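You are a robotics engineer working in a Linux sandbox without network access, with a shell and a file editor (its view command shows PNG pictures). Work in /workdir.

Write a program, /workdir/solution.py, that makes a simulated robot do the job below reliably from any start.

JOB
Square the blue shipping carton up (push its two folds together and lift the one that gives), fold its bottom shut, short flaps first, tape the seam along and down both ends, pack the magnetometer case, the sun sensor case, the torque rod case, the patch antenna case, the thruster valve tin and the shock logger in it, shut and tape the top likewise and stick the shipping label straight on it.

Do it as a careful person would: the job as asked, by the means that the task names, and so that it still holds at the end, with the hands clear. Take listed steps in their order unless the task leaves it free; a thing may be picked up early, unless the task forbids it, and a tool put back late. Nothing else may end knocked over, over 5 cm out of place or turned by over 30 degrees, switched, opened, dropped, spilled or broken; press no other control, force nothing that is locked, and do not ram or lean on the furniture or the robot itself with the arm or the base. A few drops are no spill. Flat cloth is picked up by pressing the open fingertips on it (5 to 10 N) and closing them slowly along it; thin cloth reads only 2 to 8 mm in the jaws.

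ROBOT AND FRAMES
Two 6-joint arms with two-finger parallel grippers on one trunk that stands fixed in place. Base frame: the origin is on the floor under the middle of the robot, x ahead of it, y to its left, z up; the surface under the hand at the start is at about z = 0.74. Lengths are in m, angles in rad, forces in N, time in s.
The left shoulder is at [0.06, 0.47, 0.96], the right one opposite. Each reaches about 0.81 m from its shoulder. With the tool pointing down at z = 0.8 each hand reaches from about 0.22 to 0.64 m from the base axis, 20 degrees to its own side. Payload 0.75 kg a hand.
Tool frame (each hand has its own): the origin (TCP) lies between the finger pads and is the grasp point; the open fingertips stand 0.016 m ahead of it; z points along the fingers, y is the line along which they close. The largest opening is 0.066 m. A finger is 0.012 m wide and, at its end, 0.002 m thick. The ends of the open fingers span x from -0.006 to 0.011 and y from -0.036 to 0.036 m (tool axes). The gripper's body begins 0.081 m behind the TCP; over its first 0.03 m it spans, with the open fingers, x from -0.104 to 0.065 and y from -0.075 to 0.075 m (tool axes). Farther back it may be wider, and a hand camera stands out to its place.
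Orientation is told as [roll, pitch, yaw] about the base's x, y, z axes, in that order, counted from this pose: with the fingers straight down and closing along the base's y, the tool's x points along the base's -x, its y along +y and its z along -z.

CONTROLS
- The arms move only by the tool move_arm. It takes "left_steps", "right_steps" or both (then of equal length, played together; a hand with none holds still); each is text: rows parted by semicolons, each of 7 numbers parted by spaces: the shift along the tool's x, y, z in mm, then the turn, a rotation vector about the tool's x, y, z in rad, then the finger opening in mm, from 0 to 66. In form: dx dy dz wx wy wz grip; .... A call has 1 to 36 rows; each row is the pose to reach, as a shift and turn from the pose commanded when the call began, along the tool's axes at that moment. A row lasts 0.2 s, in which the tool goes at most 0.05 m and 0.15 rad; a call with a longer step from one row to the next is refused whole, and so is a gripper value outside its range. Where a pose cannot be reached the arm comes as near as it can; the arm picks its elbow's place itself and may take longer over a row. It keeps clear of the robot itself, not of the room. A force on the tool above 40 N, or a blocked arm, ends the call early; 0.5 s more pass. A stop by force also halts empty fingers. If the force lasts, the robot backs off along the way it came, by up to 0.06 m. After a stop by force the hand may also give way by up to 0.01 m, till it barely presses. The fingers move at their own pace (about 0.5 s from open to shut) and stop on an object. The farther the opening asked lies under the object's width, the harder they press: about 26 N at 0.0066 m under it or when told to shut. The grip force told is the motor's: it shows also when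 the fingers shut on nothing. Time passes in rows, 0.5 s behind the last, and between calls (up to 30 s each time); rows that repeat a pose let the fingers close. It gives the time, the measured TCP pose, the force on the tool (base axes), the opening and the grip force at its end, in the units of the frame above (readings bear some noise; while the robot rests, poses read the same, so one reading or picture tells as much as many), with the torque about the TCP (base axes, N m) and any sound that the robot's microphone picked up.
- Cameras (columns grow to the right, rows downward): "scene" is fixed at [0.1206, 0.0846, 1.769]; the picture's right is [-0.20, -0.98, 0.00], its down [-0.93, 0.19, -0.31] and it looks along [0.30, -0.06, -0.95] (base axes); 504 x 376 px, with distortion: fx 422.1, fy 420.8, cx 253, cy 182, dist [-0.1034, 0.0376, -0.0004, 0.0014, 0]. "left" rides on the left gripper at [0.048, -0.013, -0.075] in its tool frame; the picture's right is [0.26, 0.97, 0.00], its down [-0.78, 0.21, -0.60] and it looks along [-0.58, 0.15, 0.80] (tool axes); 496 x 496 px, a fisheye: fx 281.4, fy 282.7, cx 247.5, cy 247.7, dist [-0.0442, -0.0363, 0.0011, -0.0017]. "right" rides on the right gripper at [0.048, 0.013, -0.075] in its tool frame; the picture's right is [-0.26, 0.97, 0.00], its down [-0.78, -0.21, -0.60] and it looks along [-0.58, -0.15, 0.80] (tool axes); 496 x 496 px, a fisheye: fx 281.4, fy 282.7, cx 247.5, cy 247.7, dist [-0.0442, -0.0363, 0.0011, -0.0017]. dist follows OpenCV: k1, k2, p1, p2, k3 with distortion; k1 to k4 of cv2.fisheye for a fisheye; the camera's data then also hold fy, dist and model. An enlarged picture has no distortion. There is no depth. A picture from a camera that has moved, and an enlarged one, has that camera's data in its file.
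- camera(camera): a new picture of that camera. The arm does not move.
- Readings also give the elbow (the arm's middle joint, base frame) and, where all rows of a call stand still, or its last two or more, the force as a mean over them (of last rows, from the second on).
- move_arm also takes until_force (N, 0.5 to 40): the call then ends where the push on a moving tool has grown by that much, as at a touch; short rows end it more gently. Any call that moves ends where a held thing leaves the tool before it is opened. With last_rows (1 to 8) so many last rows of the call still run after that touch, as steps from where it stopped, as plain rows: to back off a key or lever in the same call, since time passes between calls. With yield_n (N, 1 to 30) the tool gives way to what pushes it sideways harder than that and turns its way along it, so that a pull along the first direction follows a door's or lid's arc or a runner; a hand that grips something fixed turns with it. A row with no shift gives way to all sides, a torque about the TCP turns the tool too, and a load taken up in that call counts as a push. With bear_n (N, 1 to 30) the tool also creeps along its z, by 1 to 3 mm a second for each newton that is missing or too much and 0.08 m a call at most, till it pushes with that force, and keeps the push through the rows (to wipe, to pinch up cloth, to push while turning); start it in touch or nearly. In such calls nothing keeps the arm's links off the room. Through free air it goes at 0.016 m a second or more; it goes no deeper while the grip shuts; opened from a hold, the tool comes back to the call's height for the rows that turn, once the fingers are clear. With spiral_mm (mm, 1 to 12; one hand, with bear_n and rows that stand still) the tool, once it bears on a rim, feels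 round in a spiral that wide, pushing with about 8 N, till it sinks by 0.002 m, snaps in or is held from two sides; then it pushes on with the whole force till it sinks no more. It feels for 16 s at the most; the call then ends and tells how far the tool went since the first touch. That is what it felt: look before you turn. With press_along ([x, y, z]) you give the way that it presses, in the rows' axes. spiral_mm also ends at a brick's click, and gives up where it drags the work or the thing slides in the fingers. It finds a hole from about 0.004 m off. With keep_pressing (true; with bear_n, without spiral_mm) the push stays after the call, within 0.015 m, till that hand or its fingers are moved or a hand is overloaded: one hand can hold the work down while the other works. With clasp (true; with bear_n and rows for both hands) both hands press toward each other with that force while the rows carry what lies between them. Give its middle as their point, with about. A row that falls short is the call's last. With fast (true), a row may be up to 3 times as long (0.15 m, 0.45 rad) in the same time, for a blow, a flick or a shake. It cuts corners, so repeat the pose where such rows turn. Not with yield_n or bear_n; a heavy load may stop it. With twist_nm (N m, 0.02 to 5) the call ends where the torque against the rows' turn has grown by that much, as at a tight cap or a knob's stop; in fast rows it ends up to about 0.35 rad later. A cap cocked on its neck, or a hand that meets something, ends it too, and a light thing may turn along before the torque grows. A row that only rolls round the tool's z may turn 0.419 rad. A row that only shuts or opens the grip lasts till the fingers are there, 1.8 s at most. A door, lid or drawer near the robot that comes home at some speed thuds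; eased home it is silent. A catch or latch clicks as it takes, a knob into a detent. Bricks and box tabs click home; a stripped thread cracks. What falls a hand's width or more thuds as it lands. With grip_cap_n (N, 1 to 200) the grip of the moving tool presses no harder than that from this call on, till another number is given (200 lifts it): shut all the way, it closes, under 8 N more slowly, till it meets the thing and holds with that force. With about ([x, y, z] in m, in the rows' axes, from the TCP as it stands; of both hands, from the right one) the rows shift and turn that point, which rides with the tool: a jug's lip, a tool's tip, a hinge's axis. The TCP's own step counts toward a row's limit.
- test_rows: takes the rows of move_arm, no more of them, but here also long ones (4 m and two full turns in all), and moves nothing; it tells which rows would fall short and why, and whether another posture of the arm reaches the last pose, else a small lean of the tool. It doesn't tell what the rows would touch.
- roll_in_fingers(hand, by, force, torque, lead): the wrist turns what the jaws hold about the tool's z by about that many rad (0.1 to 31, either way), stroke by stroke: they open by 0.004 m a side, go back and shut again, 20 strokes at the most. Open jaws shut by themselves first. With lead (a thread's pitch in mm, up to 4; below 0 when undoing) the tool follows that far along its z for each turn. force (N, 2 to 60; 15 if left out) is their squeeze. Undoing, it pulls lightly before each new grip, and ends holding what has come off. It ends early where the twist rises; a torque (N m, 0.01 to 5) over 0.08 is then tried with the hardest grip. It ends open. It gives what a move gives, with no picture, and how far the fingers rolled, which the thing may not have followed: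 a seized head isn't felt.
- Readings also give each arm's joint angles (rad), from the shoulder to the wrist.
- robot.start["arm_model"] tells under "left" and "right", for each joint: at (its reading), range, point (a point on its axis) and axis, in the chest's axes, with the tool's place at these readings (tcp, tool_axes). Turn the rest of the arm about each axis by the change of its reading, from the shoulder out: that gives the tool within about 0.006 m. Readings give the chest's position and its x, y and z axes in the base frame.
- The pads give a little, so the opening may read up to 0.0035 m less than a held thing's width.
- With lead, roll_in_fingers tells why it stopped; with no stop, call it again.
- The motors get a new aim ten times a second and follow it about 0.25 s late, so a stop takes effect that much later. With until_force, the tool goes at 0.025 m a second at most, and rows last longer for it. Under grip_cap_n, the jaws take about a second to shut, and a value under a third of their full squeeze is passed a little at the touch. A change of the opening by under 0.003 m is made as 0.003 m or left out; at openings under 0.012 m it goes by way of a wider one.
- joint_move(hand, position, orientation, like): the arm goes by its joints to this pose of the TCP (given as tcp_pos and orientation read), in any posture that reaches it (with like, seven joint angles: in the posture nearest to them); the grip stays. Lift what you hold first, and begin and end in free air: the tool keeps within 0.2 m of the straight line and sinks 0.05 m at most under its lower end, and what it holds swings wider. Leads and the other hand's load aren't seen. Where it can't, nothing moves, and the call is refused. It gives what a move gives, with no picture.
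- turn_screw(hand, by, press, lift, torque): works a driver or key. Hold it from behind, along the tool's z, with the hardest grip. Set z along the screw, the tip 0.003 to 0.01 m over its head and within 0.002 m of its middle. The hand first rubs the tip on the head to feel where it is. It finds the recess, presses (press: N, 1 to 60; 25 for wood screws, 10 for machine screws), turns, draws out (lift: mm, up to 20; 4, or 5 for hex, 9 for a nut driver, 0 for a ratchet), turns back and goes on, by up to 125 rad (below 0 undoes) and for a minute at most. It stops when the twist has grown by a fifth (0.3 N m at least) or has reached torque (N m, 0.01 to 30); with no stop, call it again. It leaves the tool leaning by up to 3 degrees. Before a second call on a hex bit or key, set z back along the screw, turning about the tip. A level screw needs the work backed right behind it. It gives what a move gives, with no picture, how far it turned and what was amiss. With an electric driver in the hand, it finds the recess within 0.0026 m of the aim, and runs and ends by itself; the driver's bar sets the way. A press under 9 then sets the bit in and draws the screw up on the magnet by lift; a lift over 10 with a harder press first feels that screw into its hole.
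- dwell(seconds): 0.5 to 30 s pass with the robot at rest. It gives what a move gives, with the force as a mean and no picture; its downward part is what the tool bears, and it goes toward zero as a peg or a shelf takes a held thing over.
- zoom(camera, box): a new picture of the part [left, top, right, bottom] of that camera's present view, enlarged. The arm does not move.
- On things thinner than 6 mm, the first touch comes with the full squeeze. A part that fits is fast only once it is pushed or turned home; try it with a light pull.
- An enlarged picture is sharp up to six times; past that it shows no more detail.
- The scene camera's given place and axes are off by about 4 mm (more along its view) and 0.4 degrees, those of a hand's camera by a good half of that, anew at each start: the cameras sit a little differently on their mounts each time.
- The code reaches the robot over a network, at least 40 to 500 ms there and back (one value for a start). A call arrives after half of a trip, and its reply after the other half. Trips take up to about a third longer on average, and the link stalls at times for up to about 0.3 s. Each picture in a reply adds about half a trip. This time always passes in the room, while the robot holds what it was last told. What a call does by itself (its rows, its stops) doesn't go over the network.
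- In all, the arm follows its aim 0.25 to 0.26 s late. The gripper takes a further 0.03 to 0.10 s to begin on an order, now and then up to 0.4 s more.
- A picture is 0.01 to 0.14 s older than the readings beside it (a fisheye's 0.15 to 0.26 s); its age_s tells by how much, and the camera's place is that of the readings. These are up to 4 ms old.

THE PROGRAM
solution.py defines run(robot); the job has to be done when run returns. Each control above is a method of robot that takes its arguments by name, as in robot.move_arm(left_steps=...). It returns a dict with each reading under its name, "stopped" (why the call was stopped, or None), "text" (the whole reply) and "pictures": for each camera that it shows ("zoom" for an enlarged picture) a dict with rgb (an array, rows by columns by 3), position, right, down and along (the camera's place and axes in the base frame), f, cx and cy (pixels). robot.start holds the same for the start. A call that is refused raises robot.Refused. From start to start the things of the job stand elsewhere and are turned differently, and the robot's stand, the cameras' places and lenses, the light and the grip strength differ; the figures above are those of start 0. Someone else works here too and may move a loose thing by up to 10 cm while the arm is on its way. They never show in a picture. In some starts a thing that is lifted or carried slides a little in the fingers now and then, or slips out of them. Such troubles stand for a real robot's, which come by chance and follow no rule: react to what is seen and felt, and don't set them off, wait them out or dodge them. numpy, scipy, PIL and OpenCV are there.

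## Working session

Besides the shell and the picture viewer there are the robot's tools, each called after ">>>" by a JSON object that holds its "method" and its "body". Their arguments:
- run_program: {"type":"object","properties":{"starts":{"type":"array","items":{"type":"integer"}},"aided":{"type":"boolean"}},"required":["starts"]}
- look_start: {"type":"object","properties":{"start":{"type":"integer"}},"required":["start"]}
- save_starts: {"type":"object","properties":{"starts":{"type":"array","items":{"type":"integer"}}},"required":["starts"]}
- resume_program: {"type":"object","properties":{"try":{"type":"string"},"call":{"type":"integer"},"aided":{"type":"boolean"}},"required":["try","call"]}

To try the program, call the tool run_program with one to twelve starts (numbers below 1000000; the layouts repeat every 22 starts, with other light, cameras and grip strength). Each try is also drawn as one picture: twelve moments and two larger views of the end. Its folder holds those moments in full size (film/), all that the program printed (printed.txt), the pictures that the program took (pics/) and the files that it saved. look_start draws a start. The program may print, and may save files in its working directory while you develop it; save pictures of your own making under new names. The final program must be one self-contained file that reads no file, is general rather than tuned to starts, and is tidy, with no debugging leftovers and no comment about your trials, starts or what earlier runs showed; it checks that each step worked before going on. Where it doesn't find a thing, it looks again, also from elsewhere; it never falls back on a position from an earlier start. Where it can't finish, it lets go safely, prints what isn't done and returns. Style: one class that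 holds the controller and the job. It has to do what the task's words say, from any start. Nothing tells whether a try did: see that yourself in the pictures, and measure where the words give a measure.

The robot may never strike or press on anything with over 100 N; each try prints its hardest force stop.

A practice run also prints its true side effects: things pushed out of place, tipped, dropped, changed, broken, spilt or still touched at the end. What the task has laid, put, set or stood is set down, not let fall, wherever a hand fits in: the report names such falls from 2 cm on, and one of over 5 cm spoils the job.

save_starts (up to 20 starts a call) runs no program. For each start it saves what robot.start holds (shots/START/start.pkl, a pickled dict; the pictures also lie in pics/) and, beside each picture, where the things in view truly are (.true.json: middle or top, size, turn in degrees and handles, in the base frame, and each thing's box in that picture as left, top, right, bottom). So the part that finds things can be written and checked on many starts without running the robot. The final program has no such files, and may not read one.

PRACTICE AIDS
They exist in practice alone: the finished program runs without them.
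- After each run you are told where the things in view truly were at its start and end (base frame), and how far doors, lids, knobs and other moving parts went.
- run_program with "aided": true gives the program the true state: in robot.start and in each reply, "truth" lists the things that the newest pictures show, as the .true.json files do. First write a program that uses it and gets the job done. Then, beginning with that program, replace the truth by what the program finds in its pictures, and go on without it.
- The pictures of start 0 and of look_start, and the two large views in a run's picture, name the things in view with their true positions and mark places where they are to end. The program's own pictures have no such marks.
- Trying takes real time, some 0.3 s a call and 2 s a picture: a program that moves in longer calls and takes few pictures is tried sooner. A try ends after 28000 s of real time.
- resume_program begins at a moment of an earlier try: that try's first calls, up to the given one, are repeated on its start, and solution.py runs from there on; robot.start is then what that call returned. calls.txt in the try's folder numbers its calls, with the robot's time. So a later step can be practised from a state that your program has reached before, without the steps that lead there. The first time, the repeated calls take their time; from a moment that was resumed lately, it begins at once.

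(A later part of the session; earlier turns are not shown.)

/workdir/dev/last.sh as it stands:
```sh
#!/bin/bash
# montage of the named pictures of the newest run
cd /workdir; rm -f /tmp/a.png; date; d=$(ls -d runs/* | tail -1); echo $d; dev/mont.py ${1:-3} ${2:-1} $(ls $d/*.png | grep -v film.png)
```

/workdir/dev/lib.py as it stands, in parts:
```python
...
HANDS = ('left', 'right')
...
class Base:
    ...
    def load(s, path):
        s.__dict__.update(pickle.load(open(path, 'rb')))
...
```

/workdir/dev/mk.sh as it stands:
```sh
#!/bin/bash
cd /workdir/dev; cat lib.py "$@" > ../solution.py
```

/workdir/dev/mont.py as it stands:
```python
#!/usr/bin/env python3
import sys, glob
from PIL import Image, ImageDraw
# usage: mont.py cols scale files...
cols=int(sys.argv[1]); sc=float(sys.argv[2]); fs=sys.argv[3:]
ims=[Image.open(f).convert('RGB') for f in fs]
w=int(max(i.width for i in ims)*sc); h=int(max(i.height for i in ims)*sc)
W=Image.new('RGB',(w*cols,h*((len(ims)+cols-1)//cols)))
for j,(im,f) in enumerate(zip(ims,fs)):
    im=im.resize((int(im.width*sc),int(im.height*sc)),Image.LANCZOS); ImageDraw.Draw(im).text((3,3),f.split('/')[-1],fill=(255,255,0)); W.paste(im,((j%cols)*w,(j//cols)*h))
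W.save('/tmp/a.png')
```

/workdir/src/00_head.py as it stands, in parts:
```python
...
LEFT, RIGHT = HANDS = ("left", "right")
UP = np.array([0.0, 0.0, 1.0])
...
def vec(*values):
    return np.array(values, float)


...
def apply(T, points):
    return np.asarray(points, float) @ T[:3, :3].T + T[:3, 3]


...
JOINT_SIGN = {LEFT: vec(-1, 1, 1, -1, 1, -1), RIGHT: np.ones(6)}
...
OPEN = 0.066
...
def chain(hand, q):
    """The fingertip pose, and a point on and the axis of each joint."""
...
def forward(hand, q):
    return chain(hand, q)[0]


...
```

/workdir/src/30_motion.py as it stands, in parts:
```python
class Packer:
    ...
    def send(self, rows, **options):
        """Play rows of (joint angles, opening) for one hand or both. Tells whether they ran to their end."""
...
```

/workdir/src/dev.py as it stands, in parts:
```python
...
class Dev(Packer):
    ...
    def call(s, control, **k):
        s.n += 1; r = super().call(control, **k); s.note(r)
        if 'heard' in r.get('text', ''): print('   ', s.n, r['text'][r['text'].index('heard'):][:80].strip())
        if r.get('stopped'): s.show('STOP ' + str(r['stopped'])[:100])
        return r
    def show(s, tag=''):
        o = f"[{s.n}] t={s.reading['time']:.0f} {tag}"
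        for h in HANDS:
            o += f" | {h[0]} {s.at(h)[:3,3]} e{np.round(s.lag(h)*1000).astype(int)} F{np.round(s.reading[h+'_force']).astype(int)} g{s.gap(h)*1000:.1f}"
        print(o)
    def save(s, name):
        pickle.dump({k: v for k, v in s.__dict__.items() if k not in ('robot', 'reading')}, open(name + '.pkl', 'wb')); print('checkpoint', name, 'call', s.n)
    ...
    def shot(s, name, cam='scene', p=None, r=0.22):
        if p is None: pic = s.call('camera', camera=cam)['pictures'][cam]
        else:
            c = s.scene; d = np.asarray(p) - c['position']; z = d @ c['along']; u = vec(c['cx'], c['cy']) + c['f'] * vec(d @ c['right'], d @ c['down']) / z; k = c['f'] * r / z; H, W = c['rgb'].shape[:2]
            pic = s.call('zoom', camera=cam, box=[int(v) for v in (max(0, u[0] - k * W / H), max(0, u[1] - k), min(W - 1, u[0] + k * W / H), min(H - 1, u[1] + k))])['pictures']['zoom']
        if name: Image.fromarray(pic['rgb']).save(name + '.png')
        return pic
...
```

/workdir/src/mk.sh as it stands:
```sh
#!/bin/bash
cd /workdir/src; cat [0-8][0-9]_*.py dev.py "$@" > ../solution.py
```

View /tmp/a.png

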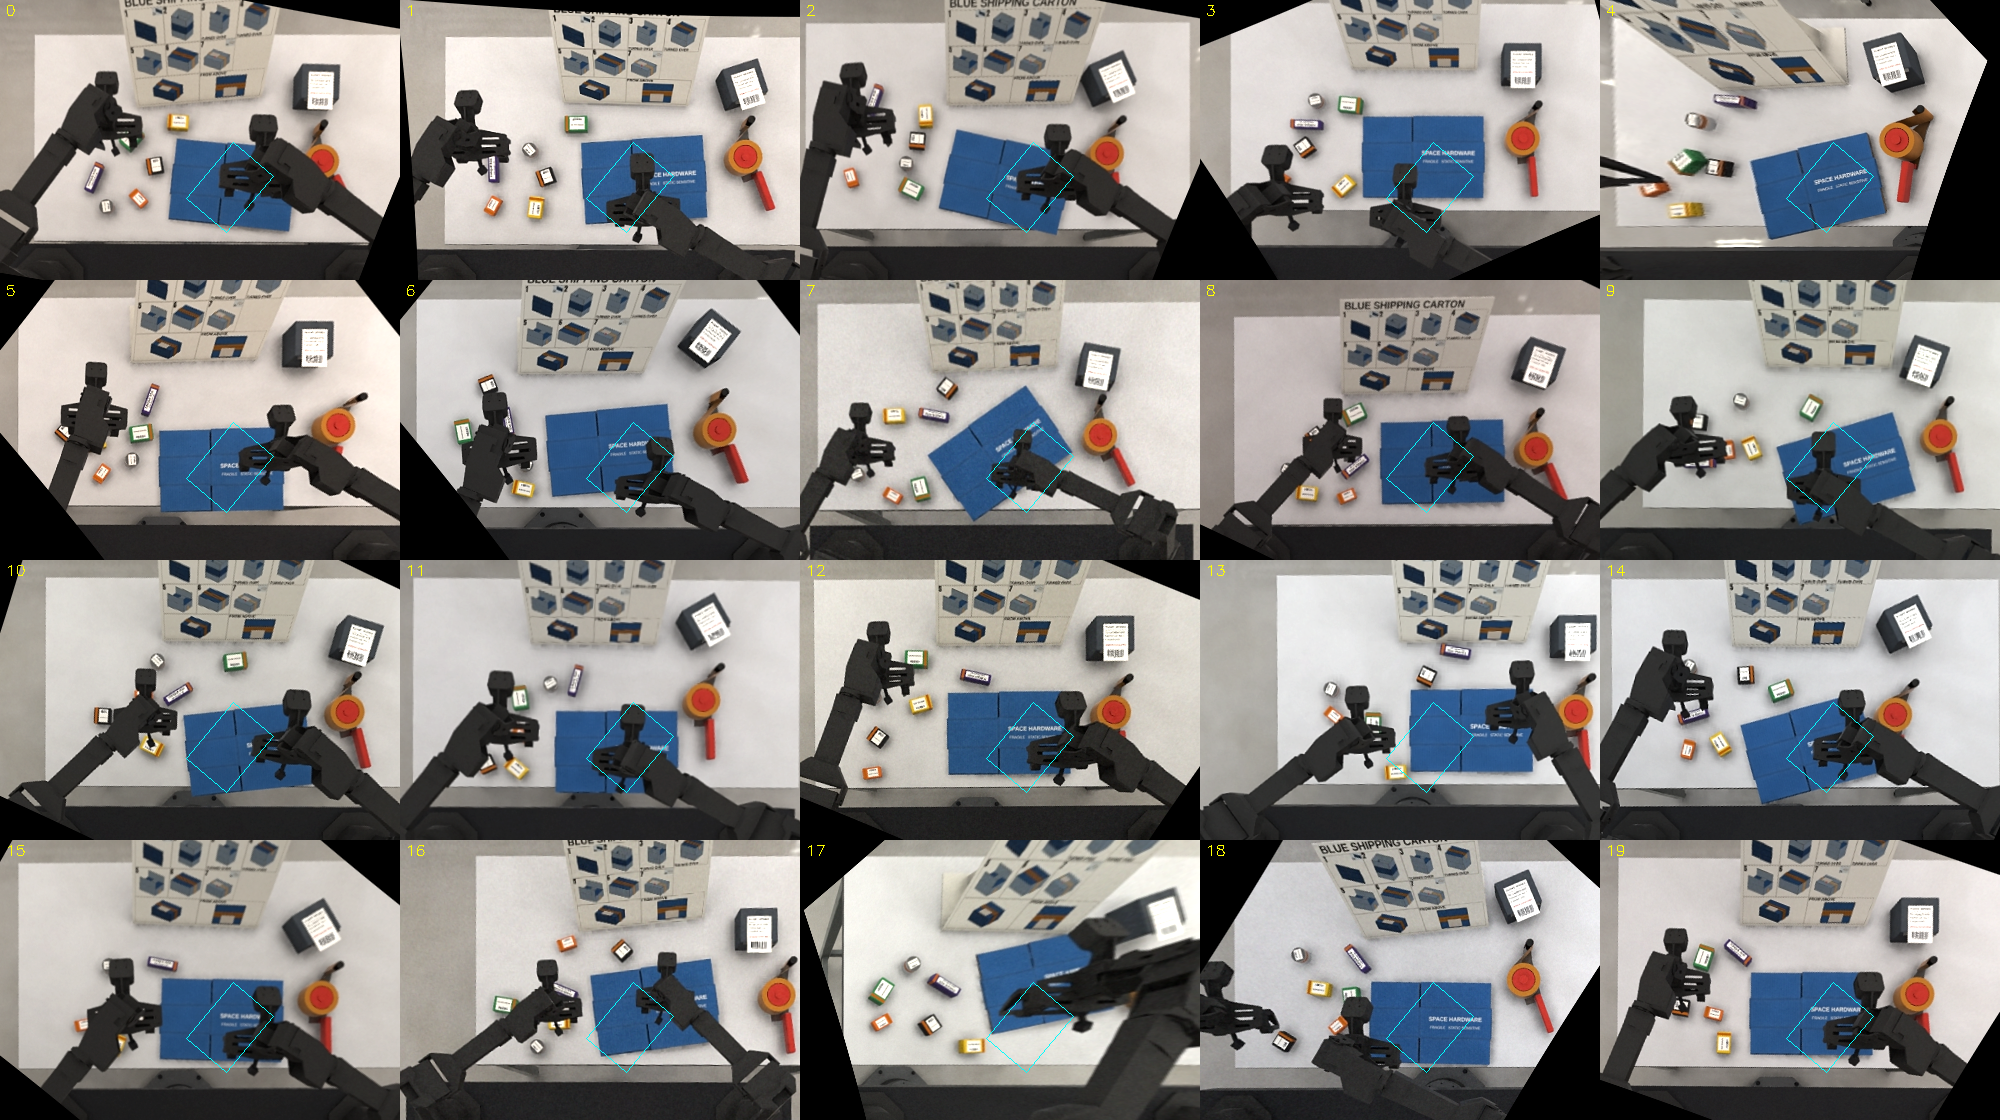

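```bash
cd /workdir; for r in 015 016 017; do echo "### $r"; sed -n '/^def run/,$p' runs/${r}_start*/solution.py; done; cat runs/017*/printed.txt | cut -c1-220 | head -30; python3 - <<'E'
import pickle,numpy as np
np.set_printoptions(precision=3,suppress=True,linewidth=200)
import json
for st in range(20):
    s=pickle.load(open(f'shots/{st}/start.pkl','rb')); c=s['pictures']['scene']
    t=[x for x in json.load(open(f'shots/{st}/pics/000_scene.true.json'))['things'] if x['name']=='blue shipping carton']
    print(st,np.array(c['position']),np.array(c['along']),round(c['f']),c['rgb'].shape[:2],np.array(s['left_tcp_pos']),np.array(s['right_tcp_pos']),t and (t[0]['centre'][:2],t[0]['yaw']))
E
```

```text
### 015
def run(robot):
    s = Base(robot); s.load('/workdir/runs/014_start2/c2.pkl')
    c=s.truth['carton']; C=V(*c['centre']); C[2]=0.74; a=rad(c['yaw']); ex=V(math.cos(a),math.sin(a),0); ey=np.cross(UP,ex)
    def T(t): return frame(ex*math.sin(rad(t))-UP*math.cos(rad(t)), y=-ex)
    H=C+ex*0.12; H[2]=0.7435
    def P(t,tr,r): R=T(tr); return at(H+r*(ex*math.cos(rad(t))+UP*math.sin(rad(t)))+R[:,2]*0.008,R)
    def rep(name): s.show(); s.view(name,C+UP*0.05,0.24); c=s.truth['carton']; print(c['centre'],c['tilt'], s.joints()['left wall'],s.joints()['right wall'])
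    s.go(right=P(100,30,0.15),step=0.008,turn=0.06); rep('a')
    s.go(left=(s.cmd['left'][0]-ex*0.04+UP*0.02,None),step=0.01); s.go(left=(s.cmd['left'][0]-ex*0.15+UP*0.2,None)); rep('b')
    for i,top in enumerate([135,150,165]):
        s.play({'right':[P(t,30,0.155) for t in range(103,top+1,4)]}); rep('c%d'%i)
        s.play({'right':[P(t,30,0.172) for t in range(top,100,-4)]}); rep('d%d'%i)
        s.play({'right':[P(t,30,0.172) for t in range(100,60,-4)]}); rep('e%d'%i)
        s.play({'right':[P(t,30,0.165) for t in range(64,100,4)]})
### 016
def run(robot):
    s = Base(robot); s.load('/workdir/runs/014_start2/c2.pkl')
    c=s.truth['carton']; C=V(*c['centre']); C[2]=0.74; a=rad(c['yaw']); ex=V(math.cos(a),math.sin(a),0); ey=np.cross(UP,ex)
    def T(t): return frame(ex*math.sin(rad(t))-UP*math.cos(rad(t)), y=-ex)
    H=C+ex*0.12; H[2]=0.7435
    def corner(t,r): return H+r*(ex*math.cos(rad(t))+UP*math.sin(rad(t)))
    def rep(name=None): s.show(); s.view(name,C+UP*0.05,0.24); c=s.truth['carton']; print(c['centre'],c['tilt'], s.joints()['left wall'],s.joints()['right wall']); return max(s.joints()['right wall'],0)
    s.play({'right':[at(corner(t,0.18),T(0)) for t in range(88,40,-4)]}); s.go(right=(s.cmd['right'][0]+ex*0.02+UP*0.03,None)); t0=rep()
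    def N(t,r,back=0,d=0.025):
        R=T(-max(15,min(55,(180-t)/2))); return (*at(corner(t,r)+R[:,2]*(d*math.cos(rad(t/2))-back),R), 2000*d*math.sin(rad(t/2)))
    s.go(right=N(t0,0.172,0.04)[:2],grips={'right':40},step=0.02); s.go(right=N(t0,0.172)[:2],step=0.01); s.view('a',C+UP*0.05,0.24)
    s.play({'right':[N(t,0.165) for t in range(int(t0),101,4)]}); 
    s.play({'right':[N(100,0.155)]}); rep('b')
    s.go(left=(s.cmd['left'][0]-ex*0.04+UP*0.02,None),step=0.01); s.go(left=(s.cmd['left'][0]-ex*0.15+UP*0.2,None))
    s.save('c3')
    for i,top in enumerate([135,150,167]):
        s.play({'right':[N(t,0.158) for t in range(103,top+1,4)]}); rep('c%d'%i)
        s.play({'right':[N(t,0.17) for t in range(top,90,-4)]+[N(t,0.18) for t in range(90,70,-4)]}); s.go(right=N(72,0.18,0.04)[:2]); t0=rep('e%d'%i)
        s.go(right=N(t0,0.17)[:2],step=0.01)
        s.play({'right':[N(t,0.158) for t in range(int(t0),104,4)]+[N(104,0.158)]})
### 017
def run(robot):
    s = Base(robot); s.load('/workdir/runs/016_start2/c3.pkl')
    c=s.truth['carton']; C=V(*c['centre']); C[2]=0.74; a=rad(c['yaw']); ex=V(math.cos(a),math.sin(a),0); ey=np.cross(UP,ex)
    def T(t): return frame(ex*math.sin(rad(t))-UP*math.cos(rad(t)), y=-ex)
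    H=C+ex*0.12; H[2]=0.7435
    def corner(t,r): return H+r*(ex*math.cos(rad(t))+UP*math.sin(rad(t)))
    def rep(name=None): s.view(name,C+UP*0.05,0.24); c=s.truth['carton']; print(s.last['time'],c['centre'],c['tilt'],s.joints()['right wall']); return max(s.joints()['right wall'],0)
    def N(t,r,back=0,d=0.025):
        R=T(-max(15,min(55,(180-t)/2))); return (*at(corner(t,r)+R[:,2]*(d*math.cos(rad(t/2))-back),R), 2000*d*math.sin(rad(t/2)))
    for i,wait in enumerate([20,0,20]):
        s.play({'right':[N(t,0.158) for t in range(103,136,4)]}); rep()
        if wait: s.call('dwell',seconds=wait); s.show()
        s.play({'right':[N(t,0.17) for t in range(135,90,-4)]+[N(t,0.18) for t in range(90,70,-4)]}); s.go(right=N(72,0.18,0.04)[:2]); t0=rep()
        s.call('dwell',seconds=10); t0=rep()
        if i==0: s.save('c4')
        s.go(right=N(t0,0.17)[:2],step=0.01)
        s.play({'right':[N(t,0.158) for t in range(int(t0),104,4)]+[N(104,0.158)]})
52.7 [0.408, -0.024, 0.742] 0 135.0
[42] t=73.6  | l [0.484 0.291 0.958] e[-3  2 -6] F[1 0 0] g0.0 | r [ 0.404 -0.024  0.876] e[-3  2 15] F[-2 -4  9] g46.4
78.7 [0.398, -0.042, 0.742] 0 85.4
89.5 [0.398, -0.042, 0.742] 0 85.4
checkpoint c4 call 47
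96.5 [0.407, -0.023, 0.742] 0 135.0
101.9 [0.395, -0.042, 0.742] 0 85.8
112.8 [0.395, -0.042, 0.742] 0 85.8
119.8 [0.404, -0.023, 0.742] 0 135.0
[61] t=140.7  | l [0.484 0.291 0.963] e[-3  2 -2] F[0 0 0] g0.0 | r [ 0.405 -0.024  0.876] e[-2  2 15] F[-2 -3 10] g44.7
145.8 [0.391, -0.042, 0.742] 0 86.5
156.7 [0.391, -0.042, 0.742] 0 86.5
0 [0.121 0.085 1.769] [ 0.3   -0.061 -0.952] 422 (376, 504) [0.42  0.236 0.987] [ 0.28  -0.072  1.079] ([0.391, -0.018], -96.0)
1 [ 0.218 -0.06   1.842] [ 0.176 -0.007 -0.984] 420 (376, 504) [0.419 0.256 1.019] [ 0.267 -0.114  1.074] ([0.402, -0.064], -87.0)
2 [0.117 0.171 1.817] [ 0.29  -0.06  -0.955] 405 (376, 504) [0.413 0.364 1.059] [ 0.287 -0.039  1.056] ([0.418, 0.073], -103.0)
3 [ 0.302 -0.195  1.812] [ 0.228  0.101 -0.968] 424 (376, 504) [0.312 0.167 1.059] [ 0.277 -0.087  1.049] []
4 [ 0.289 -0.797  1.384] [ 0.269  0.774 -0.573] 394 (376, 504) [0.341 0.244 1.079] [ 0.35  -0.052  1.033] ([0.355, 0.014], -77.0)
5 [0.176 0.339 1.805] [ 0.247 -0.311 -0.918] 404 (376, 504) [0.415 0.356 1.   ] [ 0.345 -0.079  0.969] ([0.358, 0.023], -89.0)
6 [0.262 0.334 1.792] [ 0.228 -0.294 -0.928] 392 (376, 504) [0.356 0.332 1.068] [ 0.289 -0.005  0.996] ([0.423, 0.058], -85.0)
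7 [ 0.007 -0.001  2.146] [ 0.299  0.038 -0.953] 468 (376, 504) [0.334 0.348 1.002] [ 0.285 -0.051  0.949] ([0.379, 0.074], -55.0)
8 [0.055 0.194 2.136] [ 0.295 -0.148 -0.944] 468 (376, 504) [0.35  0.228 0.994] [ 0.282 -0.066  1.049] ([0.396, -0.042], -89.0)
9 [ 0.224 -0.117  1.822] [ 0.193 -0.011 -0.981] 325 (376, 504) [0.365 0.204 0.996] [ 0.272 -0.1    1.07 ] ([0.349, -0.078], -73.0)
10 [0.234 0.057 1.842] [ 0.21  -0.105 -0.972] 376 (376, 504) [0.391 0.149 0.97 ] [ 0.314 -0.165  1.078] ([0.355, -0.074], -84.0)
11 [0.234 0.05  1.824] [ 0.197 -0.018 -0.98 ] 325 (376, 504) [0.356 0.219 1.06 ] [ 0.286 -0.044  1.073] ([0.359, 0.024], -90.0)
12 [0.185 0.192 1.793] [ 0.279 -0.122 -0.953] 402 (376, 504) [0.48  0.329 0.971] [ 0.285 -0.053  1.076] ([0.42, 0.055], -90.0)
13 [ 0.28  -0.091  1.827] [ 0.185 -0.011 -0.983] 352 (376, 504) [0.349 0.059 1.011] [ 0.409 -0.295  1.001] ([0.42, -0.145], -90.0)
14 [0.133 0.107 1.793] [ 0.278 -0.063 -0.959] 360 (376, 504) [0.418 0.299 1.01 ] [ 0.282 -0.07   1.04 ] ([0.348, 0.043], -75.0)
15 [0.251 0.196 1.8  ] [ 0.194 -0.163 -0.967] 358 (376, 504) [0.345 0.236 1.08 ] [ 0.287 -0.043  1.069] ([0.405, 0.02], -92.0)
16 [ 0.098 -0.091  2.164] [ 0.246  0.013 -0.969] 468 (376, 504) [0.339 0.102 1.03 ] [ 0.373 -0.189  0.974] ([0.419, -0.099], -82.0)
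17 [0.252 0.707 1.485] [ 0.189 -0.664 -0.723] 373 (376, 504) [0.36  0.212 1.02 ] [ 0.334 -0.117  1.037] ([0.501, -0.066], -78.0)
18 [ 0.296 -0.366  1.795] [ 0.179  0.292 -0.94 ] 418 (376, 504) [0.356 0.22  1.064] [ 0.283 -0.063  1.075] ([0.393, -0.013], -91.0)
19 [0.188 0.206 1.795] [ 0.288 -0.109 -0.952] 413 (376, 504) [0.411 0.349 0.988] [ 0.288 -0.038  1.075] ([0.42, 0.055], -90.0)
```

```bash
cd /workdir; python3 - <<'E'
from PIL import Image
import glob
a=Image.open('shots/17/pics/000_scene.png').resize((1008,752),Image.LANCZOS); b=Image.open('shots/4/pics/000_scene.png').resize((1008,752),Image.LANCZOS)
m=Image.new('RGB',(2016,752)); m.paste(a,(0,0)); m.paste(b,(1008,0)); m.save('/tmp/a.png')
import json,numpy as np
for st in range(20):
    T={}
    for f in glob.glob(f'shots/{st}/pics/*.true.json'):
        for t in json.load(open(f))['things']: T[t['name']]=t
    o=[]
    for n in ['magnetometer case','sun sensor case','torque rod case','patch antenna case','thruster valve tin','shock logger']:
        if n not in T: o.append('   --   '); continue
        c=T[n]['centre']; dl=np.hypot(c[0]-.06,c[1]-.47); dr=np.hypot(c[0]-.06,c[1]+.47)
        az=np.degrees(np.arctan2(c[1]-(.47 if dl<dr else -.47),c[0]-.06)); rel=(T[n]['yaw']-az+90)%180-90
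        o.append(f"{'L' if dl<dr else 'R'}{min(dl,dr):.2f}/{rel:4.0f}")
    print(st,*o, [ (k,v.get('centre')) for k,v in T.items() if 'gun' in k or 'label' in k])
E
ls runs/052_start2 runs/052_start2/film
```

```text
0 L0.53/ -15 L0.65/ -57 L0.36/  -5 L0.49/ -41 L0.29/  40 L0.38/  87 [('shipping label', [0.658, -0.363, 0.815])]
1 L0.66/ -52 L0.36/  39 L0.41/  18 L0.46/ -30 L0.50/  71 L0.29/  -3 [('shipping label', [0.679, -0.469, 0.815])]
2 L0.35/ -88 L0.59/  24 L0.61/ -15 L0.51/  16 L0.42/ -75 L0.35/  11 [('shipping label', [0.696, -0.345, 0.815])]
3 L0.66/ -68 L0.42/  -4 L0.54/ -74 L0.47/  55 L0.62/ -58 L0.33/ -19 [('shipping label', [0.735, -0.4, 0.815])]
4 L0.41/ -33 L0.26/ -58 L0.65/ -69 L0.43/ -69 L0.55/  12 L0.31/ -66 [('shipping label', [0.728, -0.36, 0.815])]
5 L0.50/ -50 L0.40/ -58 L0.60/   9 L0.43/ -39 L0.40/  39 L0.32/ -10 [('shipping label', [0.727, -0.324, 0.815])]
6 L0.43/  13 L0.32/ -62 L0.49/  29 L0.59/  31 L0.39/ -74 L0.31/ -37 [('shipping label', [0.76, -0.315, 0.815])]
7 L0.32/  53 L0.51/ -75 L0.55/ -74 L0.65/  77 L0.30/ -69 L0.25/  86 [('shipping label', [0.67, -0.311, 0.815])]
8 L0.58/ -33 L0.28/ -64 L0.44/  -7 L0.46/ -29 L0.32/  79 L0.36/ -16 [('shipping label', [0.678, -0.421, 0.815])]
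9 R0.67/ -69 L0.49/  63 L0.36/ -64 L0.49/ -80 L0.60/ -80 L0.44/  40 [('shipping label', [0.687, -0.4, 0.815])]
10 R0.69/  66 L0.44/ -71 L0.63/ -19 L0.44/ -73 L0.68/  74 L0.56/ -58 [('shipping label', [0.681, -0.489, 0.815])]
11 L0.52/  32 L0.32/  88 L0.66/  22 L0.28/  45 L0.61/ -29 L0.41/ -89 [('shipping label', [0.75, -0.35, 0.815])]
12 L0.63/ -74 L0.50/ -50 L0.67/ -66 L0.35/  64 L0.48/  73 L0.23/ -71 [('shipping label', [0.685, -0.35, 0.815])]
13 L0.53/  44 L0.50/ -22 R0.68/  55 R0.66/ -61 L0.55/   3 L0.48/  82 [('shipping label', [0.685, -0.55, 0.815])]
14 L0.65/ -30 L0.39/  65 L0.44/ -56 L0.63/ -59 L0.58/ -19 L0.33/   4 [('shipping label', [0.734, -0.352, 0.815])]
15 L0.43/ -55 L0.32/  12 L0.63/ -69 L0.41/  43 L0.54/ -71 L0.34/ -64 [('shipping label', [0.674, -0.364, 0.815])]
16 L0.41/ -76 L0.46/ -41 L0.55/ -73 R0.68/   8 L0.35/ -88 L0.68/ -38 [('shipping label', [0.647, -0.507, 0.815])]
17 L0.43/ -22 L0.44/ -31 L0.52/ -90 L0.39/ -19 L0.54/ -44 L0.33/ -47 [('shipping label', [0.682, -0.435, 0.815])]
18 L0.51/  44 L0.49/ -74 L0.64/  69 L0.28/ -16 L0.57/  29 L0.42/ -10 [('shipping label', [0.769, -0.404, 0.815])]
19 L0.56/  -3 L0.33/  37 L0.61/  75 L0.38/   1 L0.52/ -29 L0.40/ -78 [('shipping label', [0.685, -0.35, 0.815])]
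runs/052_start2:
a.png
b.png
b2.png
c.png
calls.txt
d.png
e.png
f.png
film
film.png
g.png
l2.pkl
l3.pkl
pics
printed.txt
solution.py

runs/052_start2/film:
00_464s.png
01_464s.png
02_490s.png
03_490s.png
04_490s.png
05_490s.png
06_516s.png
07_516s.png
08_516s.png
09_516s.png
10_526s.png
11_526s.png
```

View /tmp/a.png

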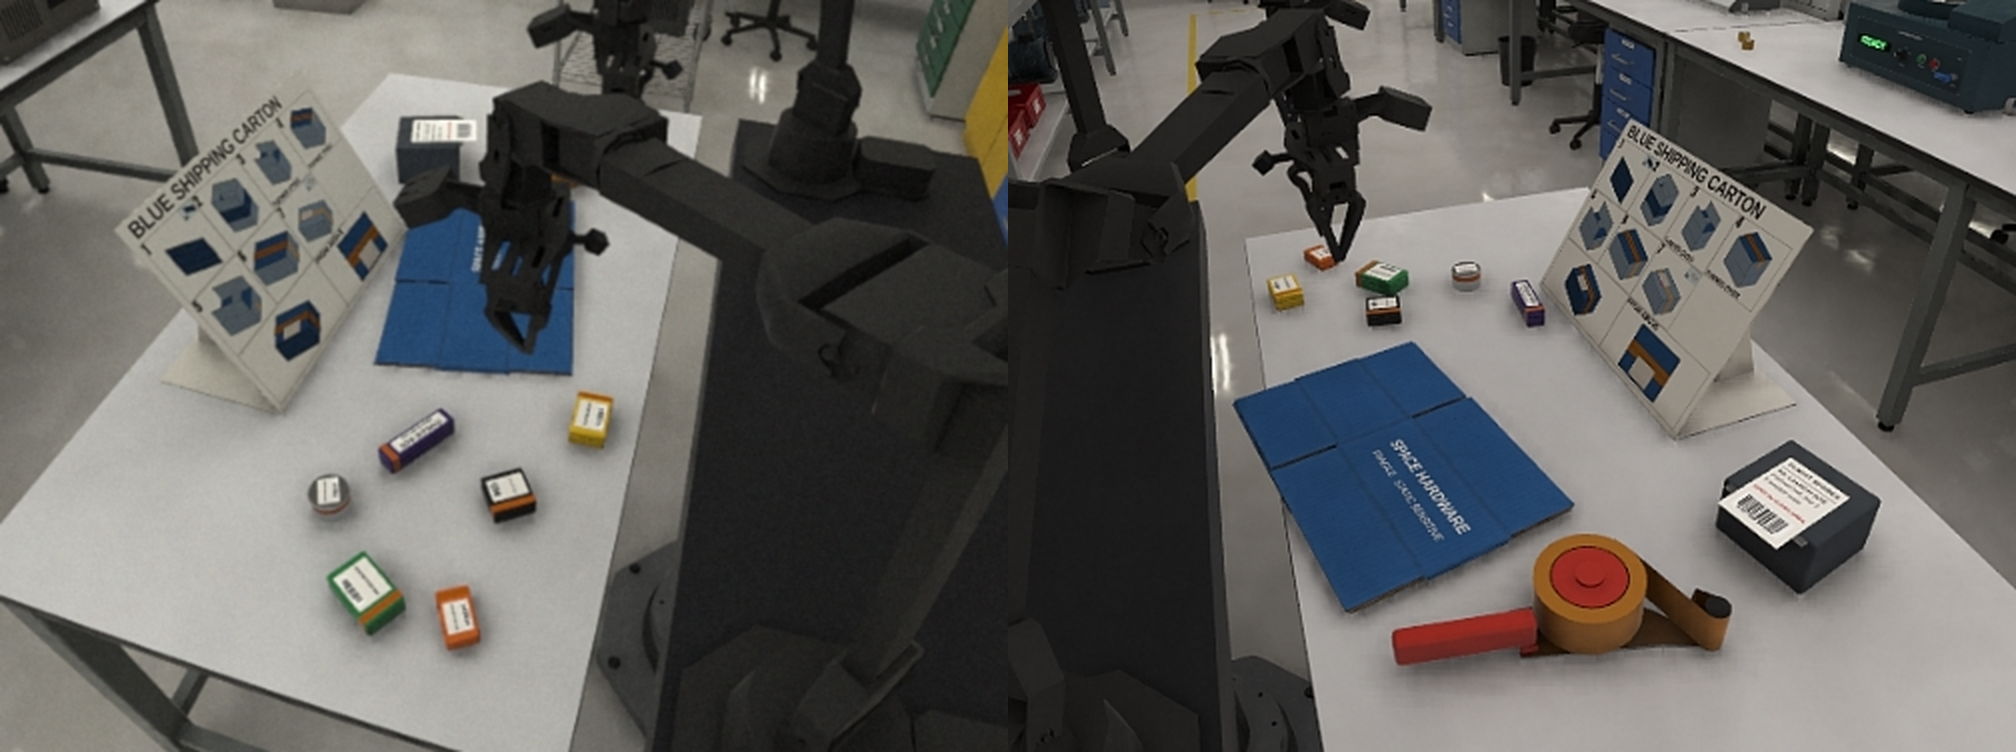

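```bash
cd /workdir/src; mkdir -p old; mv x*.py old/; cat > 05_shapes.py <<'E'


def beads(*capsules):
    """Balls (x, y, z, radius) strung closely along capsules that are given as (from, to, radius)."""
    return np.array([[*p, r] for a, b, r in capsules
                     for p in np.linspace(a, b, 1 + math.ceil(math.dist(a, b) / max(r, 0.012)))])


FINGER = beads(((0.002, 0.001, -0.006), (-0.014, 0.01, -0.05), 0.007), ((0.002, 0.001, -0.006), (0.012, 0.01, -0.05), 0.007),
               ((-0.014, 0.01, -0.05), (-0.022, 0.018, -0.085), 0.012), ((0.012, 0.01, -0.05), (0.016, 0.018, -0.085), 0.012))
PALM = beads(((-0.018, -0.06, -0.112), (-0.018, 0.06, -0.112), 0.016), ((0.014, -0.06, -0.112), (0.014, 0.06, -0.112), 0.016),
             ((0, 0, -0.13), (0, 0, -0.2), 0.04), ((-0.04, 0, -0.145), (-0.08, 0, -0.125), 0.03),
             ((0.03, 0, -0.115), (0.052, 0, -0.098), 0.018))


def arm_balls(hand, q, opening, held=()):
    """The arm, its gripper and what that holds, as balls."""
    T, (shoulder, _, elbow, wrist, _, _), _ = chain(hand, q)
    finger = FINGER + (0, opening / 2, 0, 0)
    near = np.vstack([finger, finger * (1, -1, 1, 1), PALM, *held])
    links = np.vstack([np.linspace(shoulder, elbow, 7), np.linspace(elbow, wrist, 9)])
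    return np.vstack([np.c_[apply(T, near[:, :3]), near[:, 3]], np.c_[links, [0.06] * 8 + [0.04] * 8]])
E
cat > /tmp/ov.py <<'E'
import pickle,sys
exec(open('/workdir/dev/lib.py').read()); proj=project
exec(open('/workdir/src/00_head.py').read()); exec(open('/workdir/src/05_shapes.py').read())
out=[]
for st,h,k in ((4,'left',3),(17,'left',2.2),(0,'left',4),(16,'right',5)):
    s=pickle.load(open(f'/workdir/shots/{st}/start.pkl','rb')); c=s['pictures']['scene']; q=np.delete(s[h+'_joint angles'],2)*JOINT_SIGN[h]
    im=cv2.resize((255*(c['rgb']/255)**0.55).astype(np.uint8),None,fx=k,fy=k,interpolation=cv2.INTER_CUBIC); B=arm_balls(h,q,0.066); U=(proj(c,B[:,:3])+0.5)*k; m=np.zeros(im.shape[:2],np.uint8)
    for u,b in zip(U,B): cv2.circle(m,tuple(u.astype(int).tolist()),int(k*c['f']*b[3]/((b[:3]-c['position'])@c['along'])),255,-1)
    cv2.drawContours(im,cv2.findContours(m,cv2.RETR_LIST,cv2.CHAIN_APPROX_NONE)[0],-1,(255,0,0),1)
    u=((proj(c,forward(h,q)[:3,3]+UP*0.13)[0]+0.5)*k).astype(int); im=cv2.copyMakeBorder(im,400,400,400,400,0); out.append(im[u[1]+150:u[1]+650,u[0]+150:u[0]+650])
Image.fromarray(np.hstack(out)).save('/tmp/a.png')
E
python3 /tmp/ov.py
```

```text
(no output)
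```

View /tmp/a.png

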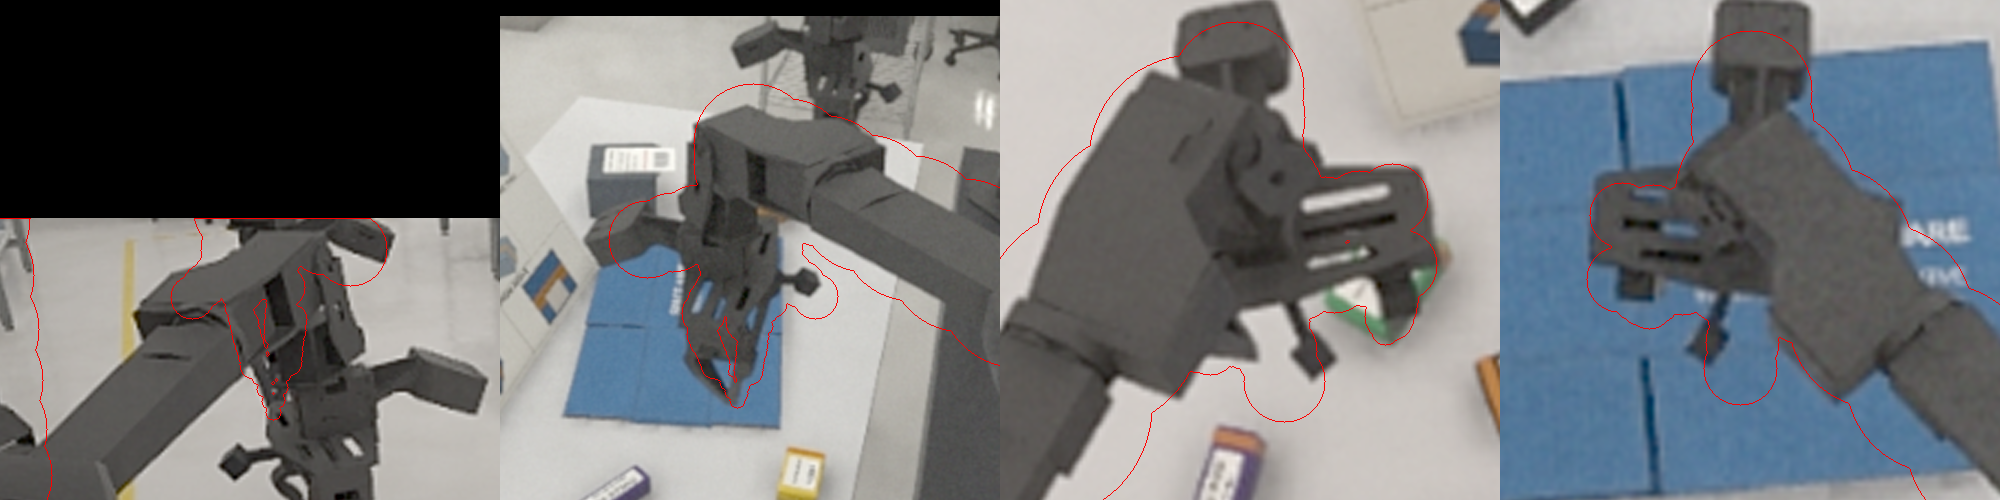

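```bash
cd /workdir/src; python3 - <<'E'
s=open('05_shapes.py').read()
a=s.index('FINGER ='); b=s.index('def arm_balls')
s=s[:a]+'''FINGER = beads(((0.002, 0.001, -0.006), (-0.018, 0.01, -0.05), 0.007), ((0.002, 0.001, -0.006), (0.01, 0.01, -0.05), 0.007),
               ((-0.018, 0.01, -0.05), (-0.028, 0.018, -0.085), 0.012), ((0.01, 0.01, -0.05), (0.012, 0.018, -0.085), 0.012))
PALM = beads(((-0.022, -0.06, -0.112), (-0.022, 0.06, -0.112), 0.015), ((0.01, -0.06, -0.112), (0.01, 0.06, -0.112), 0.015),
             ((-0.004, 0, -0.135), (0, 0, -0.2), 0.04), ((-0.04, 0, -0.145), (-0.086, 0, -0.13), 0.03),
             ((0.03, 0, -0.115), (0.05, 0, -0.098), 0.016))


'''+s[b:]
open('05_shapes.py','w').write(s)
E
cat > y0.py <<'E'
def run(robot):
    s = Dev(robot); out = {}
    q = {h: vec(g * 1.0, -0.75, 2.2, 0, 1.55, 0) for h, g in ((LEFT, 1), (RIGHT, -1))}
    print(forward(LEFT, q[LEFT])[:3, 3])
    st = dict(s.joints); s.send({h: [(st[h] + (q[h] - st[h]) * t, OPEN) for t in np.linspace(0.05, 1, 20)] for h in HANDS}); s.show()
    s.scene = out['scene'] = s.shot('scene')
    for box in ([0, 0, 495, 495], [60, 60, 435, 435], [20, 100, 220, 300]):
        try:
            p = s.call('zoom', camera=LEFT, box=box)['pictures']['zoom']; Image.fromarray(p['rgb']).save(f'z{box[0]}.png'); print({k: v for k, v in p.items() if k != 'rgb'}, p['rgb'].shape)
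        except Exception as e: print(e)
    p = s.shot('l', LEFT); print({k: v for k, v in p.items() if k != 'rgb'})
    for box in ([0, 0, 503, 375], [100, 100, 200, 300]):
        p = s.call('zoom', camera='scene', box=box)['pictures']['zoom']; Image.fromarray(p['rgb']).save(f's{box[0]}.png'); print({k: v for k, v in p.items() if k != 'rgb'}, p['rgb'].shape)
    print({k: v for k, v in s.scene.items() if k != 'rgb'}); print(s.reading['text'])
E
./mk.sh y0.py; ./dry.py 2 | tail -1
```

```text
dry ok 5.300000000000001
```

>>> {"method": "run_program", "body": {"starts": [17]}}

```text
start 17: the program ran to its end; ended at 8 s after 8 calls; force stops 0; side effects: none; picture: runs/053_start17/film.png
truly, at the start (base frame, m): blue shipping carton middle [0.501, -0.066, 0.742], turned -78.0 degrees; magnetometer case middle [0.482, 0.399, 0.754], turned 148.0 degrees; blue shipping carton inside top [0.457, -0.075, 0.828], turned -78.0 degrees; sun sensor case middle [0.303, 0.098, 0.753], turned -88.0 degrees; torque rod case middle [0.502, 0.192, 0.754], turned 58.0 degrees; patch antenna case middle [0.373, 0.236, 0.751], turned 124.0 degrees; thruster valve tin middle [0.568, 0.302, 0.756], turned -62.0 degrees; shock logger middle [0.382, 0.395, 0.75], turned -60.0 degrees; shipping label middle [0.682, -0.435, 0.815], turned -72.0 degrees; blue shipping carton left bottom flap middle [0.406, -0.051, 0.749], turned to 0.0 degrees (shut 90.0, open 0.0); blue shipping carton front bottom flap middle [0.409, -0.086, 0.742], turned to 0.0 degrees (shut 90.0, open 0.0); blue shipping carton back bottom flap middle [0.444, -0.252, 0.752], turned to 0.0 degrees (shut 90.0, open 0.0); blue shipping carton left wall middle [0.494, -0.032, 0.749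], turned to 2.0 degrees (shut 90.0, open 0.0); blue shipping carton back wall middle [0.536, -0.232, 0.752], turned to 178.0 degrees (shut 90.0, open 0.0); blue shipping carton left top flap middle [0.582, -0.013, 0.749], turned to 0.0 degrees (shut 90.0, open 0.0); blue shipping carton front top flap middle [0.593, -0.047, 0.742], turned to 0.0 degrees (shut 90.0, open 0.0)
truly, at the end (base frame, m): blue shipping carton middle [0.501, -0.066, 0.742], turned -78.0 degrees; magnetometer case middle [0.482, 0.399, 0.754], turned 148.0 degrees; blue shipping carton inside top [0.457, -0.075, 0.828], turned -78.0 degrees; sun sensor case middle [0.303, 0.098, 0.753], turned -88.0 degrees; torque rod case middle [0.502, 0.192, 0.754], turned 58.0 degrees; patch antenna case middle [0.373, 0.236, 0.751], turned 124.0 degrees; thruster valve tin middle [0.568, 0.302, 0.756], turned -62.0 degrees; shock logger middle [0.382, 0.395, 0.75], turned -60.0 degrees; shipping label middle [0.682, -0.435, 0.815], turned -72.0 degrees; red tape gun middle [0.452, -0.488, 0.769], turned 33.0 degrees
truly, parts that move: blue shipping carton left bottom flap turns from 90 (shut) to 0 (open) degrees: 0 at the start, 0 to 0 on the way, 0 at the end; blue shipping carton front bottom flap turns from 90 (shut) to 0 (open) degrees: 0 at the start, 0 to 0 on the way, 0 at the end; blue shipping carton back bottom flap turns from 90 (shut) to 0 (open) degrees: 0 at the start, 0 to 0 on the way, 0 at the end; blue shipping carton left wall turns from 90 (shut) to 0 (open) degrees: 2 at the start, 2 to 2 on the way, 2 at the end; blue shipping carton back wall turns from 90 (shut) to 0 (open) degrees: 178 at the start, 178 to 178 on the way, 178 at the end; blue shipping carton left top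 flap turns from 90 (shut) to 0 (open) degrees: 0 at the start, 0 to 0 on the way, 0 at the end; blue shipping carton front top flap turns from 90 (shut) to 0 (open) degrees: 0 at the start, 0 to 0 on the way, 0 at the end
g': array([ 0.24 ,  0.645, -0.726]), 'f': 115.6, 'cx': 247.8, 'cy': 247.8, 'age_s': 0.232} (496, 496, 3)
{'position': array([0.126, 0.555, 1.125]), 'right': array([-0.951,  0.308, -0.042]), 'down': array([0.196, 0.7  , 0.687]), 'along': array([ 0.24 ,  0.644, -0.726]), 'f': 208.8, 'cx': 247.8, 'cy': 248.4, 'age_s': 0.235} (496, 496, 3)
{'position': array([0.126, 0.555, 1.125]), 'right': array([-0.951,  0.307, -0.042]), 'down': array([0.196, 0.7  , 0.686]), 'along': array([ 0.24 ,  0.644, -0.726]), 'f': 347.2, 'cx': 530.2, 'cy': 372.5, 'age_s': 0.225} (496, 496, 3)
{'position': array([0.126, 0.555, 1.125]), 'right': array([-0.951,  0.307, -0.042]), 'down': array([0.196, 0.7  , 0.686]), 'along': array([ 0.24 ,  0.644, -0.726]), 'f': 281.4, 'cx': 247.5, 'cy': 247.7, 'fy': 282.7, 'dist': array([-0.044, -0.036,  0.001, -0.002]), 'model': 'fisheye', 'age_s': 0.222}
{'position': array([0.252, 0.707, 1.485]), 'right': array([-0.962, -0.274,  0.   ]), 'down': array([-0.198,  0.696, -0.69 ]), 'along': array([ 0.189, -0.664, -0.723]), 'f': 350.1, 'cx': 254.5, 'cy': 182.2, 'age_s': 0.077} (376, 504, 3)
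{'position': array([0.252, 0.707, 1.485]), 'right': array([-0.962, -0.274,  0.   ]), 'down': array([-0.198,  0.696, -0.69 ]), 'along': array([ 0.189, -0.664, -0.723]), 'f': 681.2, 'cx': 444.5, 'cy': 153.7, 'age_s': 0.057} (376, 504, 3)
{'position': array([0.252, 0.707, 1.485]), 'right': array([-0.962, -0.274,  0.   ]), 'down': array([-0.198,  0.696, -0.69 ]), 'along': array([ 0.189, -0.664, -0.723]), 'f': 372.6, 'cx': 253.0, 'cy': 182.0, 'fy': 371.5, 'dist': array([-0.103,  0.038, -0.   ,  0.001,  0.   ]), 'model': 'radial', 'age_s': 0.057}
time: 4.8
left_tcp_pos: [0.1472, 0.6092, 1.0559]
left_orientation: [-0.01, -0.129, 1.0]
left_force: [2.5, 3.2, 1.6]
left_ft_torque: [0.13, -0.06, 0.02]
left_finger_gap: 0.0659
left_grip_force: 0.0
left_joint angles: [-1.03, -0.745, 0.0, 2.206, 0.014, 1.553, -0.031]
left_elbow: [-0.0221, 0.3331, 1.221]
right_tcp_pos: [0.1507, -0.6101, 1.055]
right_orientation: [0.023, -0.126, -0.999]
right_force: [2.0, -2.1, 3.9]
right_ft_torque: [0.14, 0.07, -0.01]
right_finger_gap: 0.0659
right_grip_force: 0.0
right_joint angles: [-1.03, -0.733, 0.0, 2.203, 0.026, 1.548, -0.033]
right_elbow: [-0.0211, -0.3359, 1.223]
left joints allow a turn about the tool's z of: [2.967, -2.967]
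right joints allow a turn about the tool's z of: [2.967, -2.967]
chest position: [-0.0002, -0.0002, 0.9599]
chest axes: [[1.0, 0.0, 0.0], [0.0, 1.0, 0.0], [0.0, 0.0, 1.0]]
```

```bash
cd /workdir; dev/last.sh 4 0.8
```

```text
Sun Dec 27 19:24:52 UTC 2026
runs/053_start17
```

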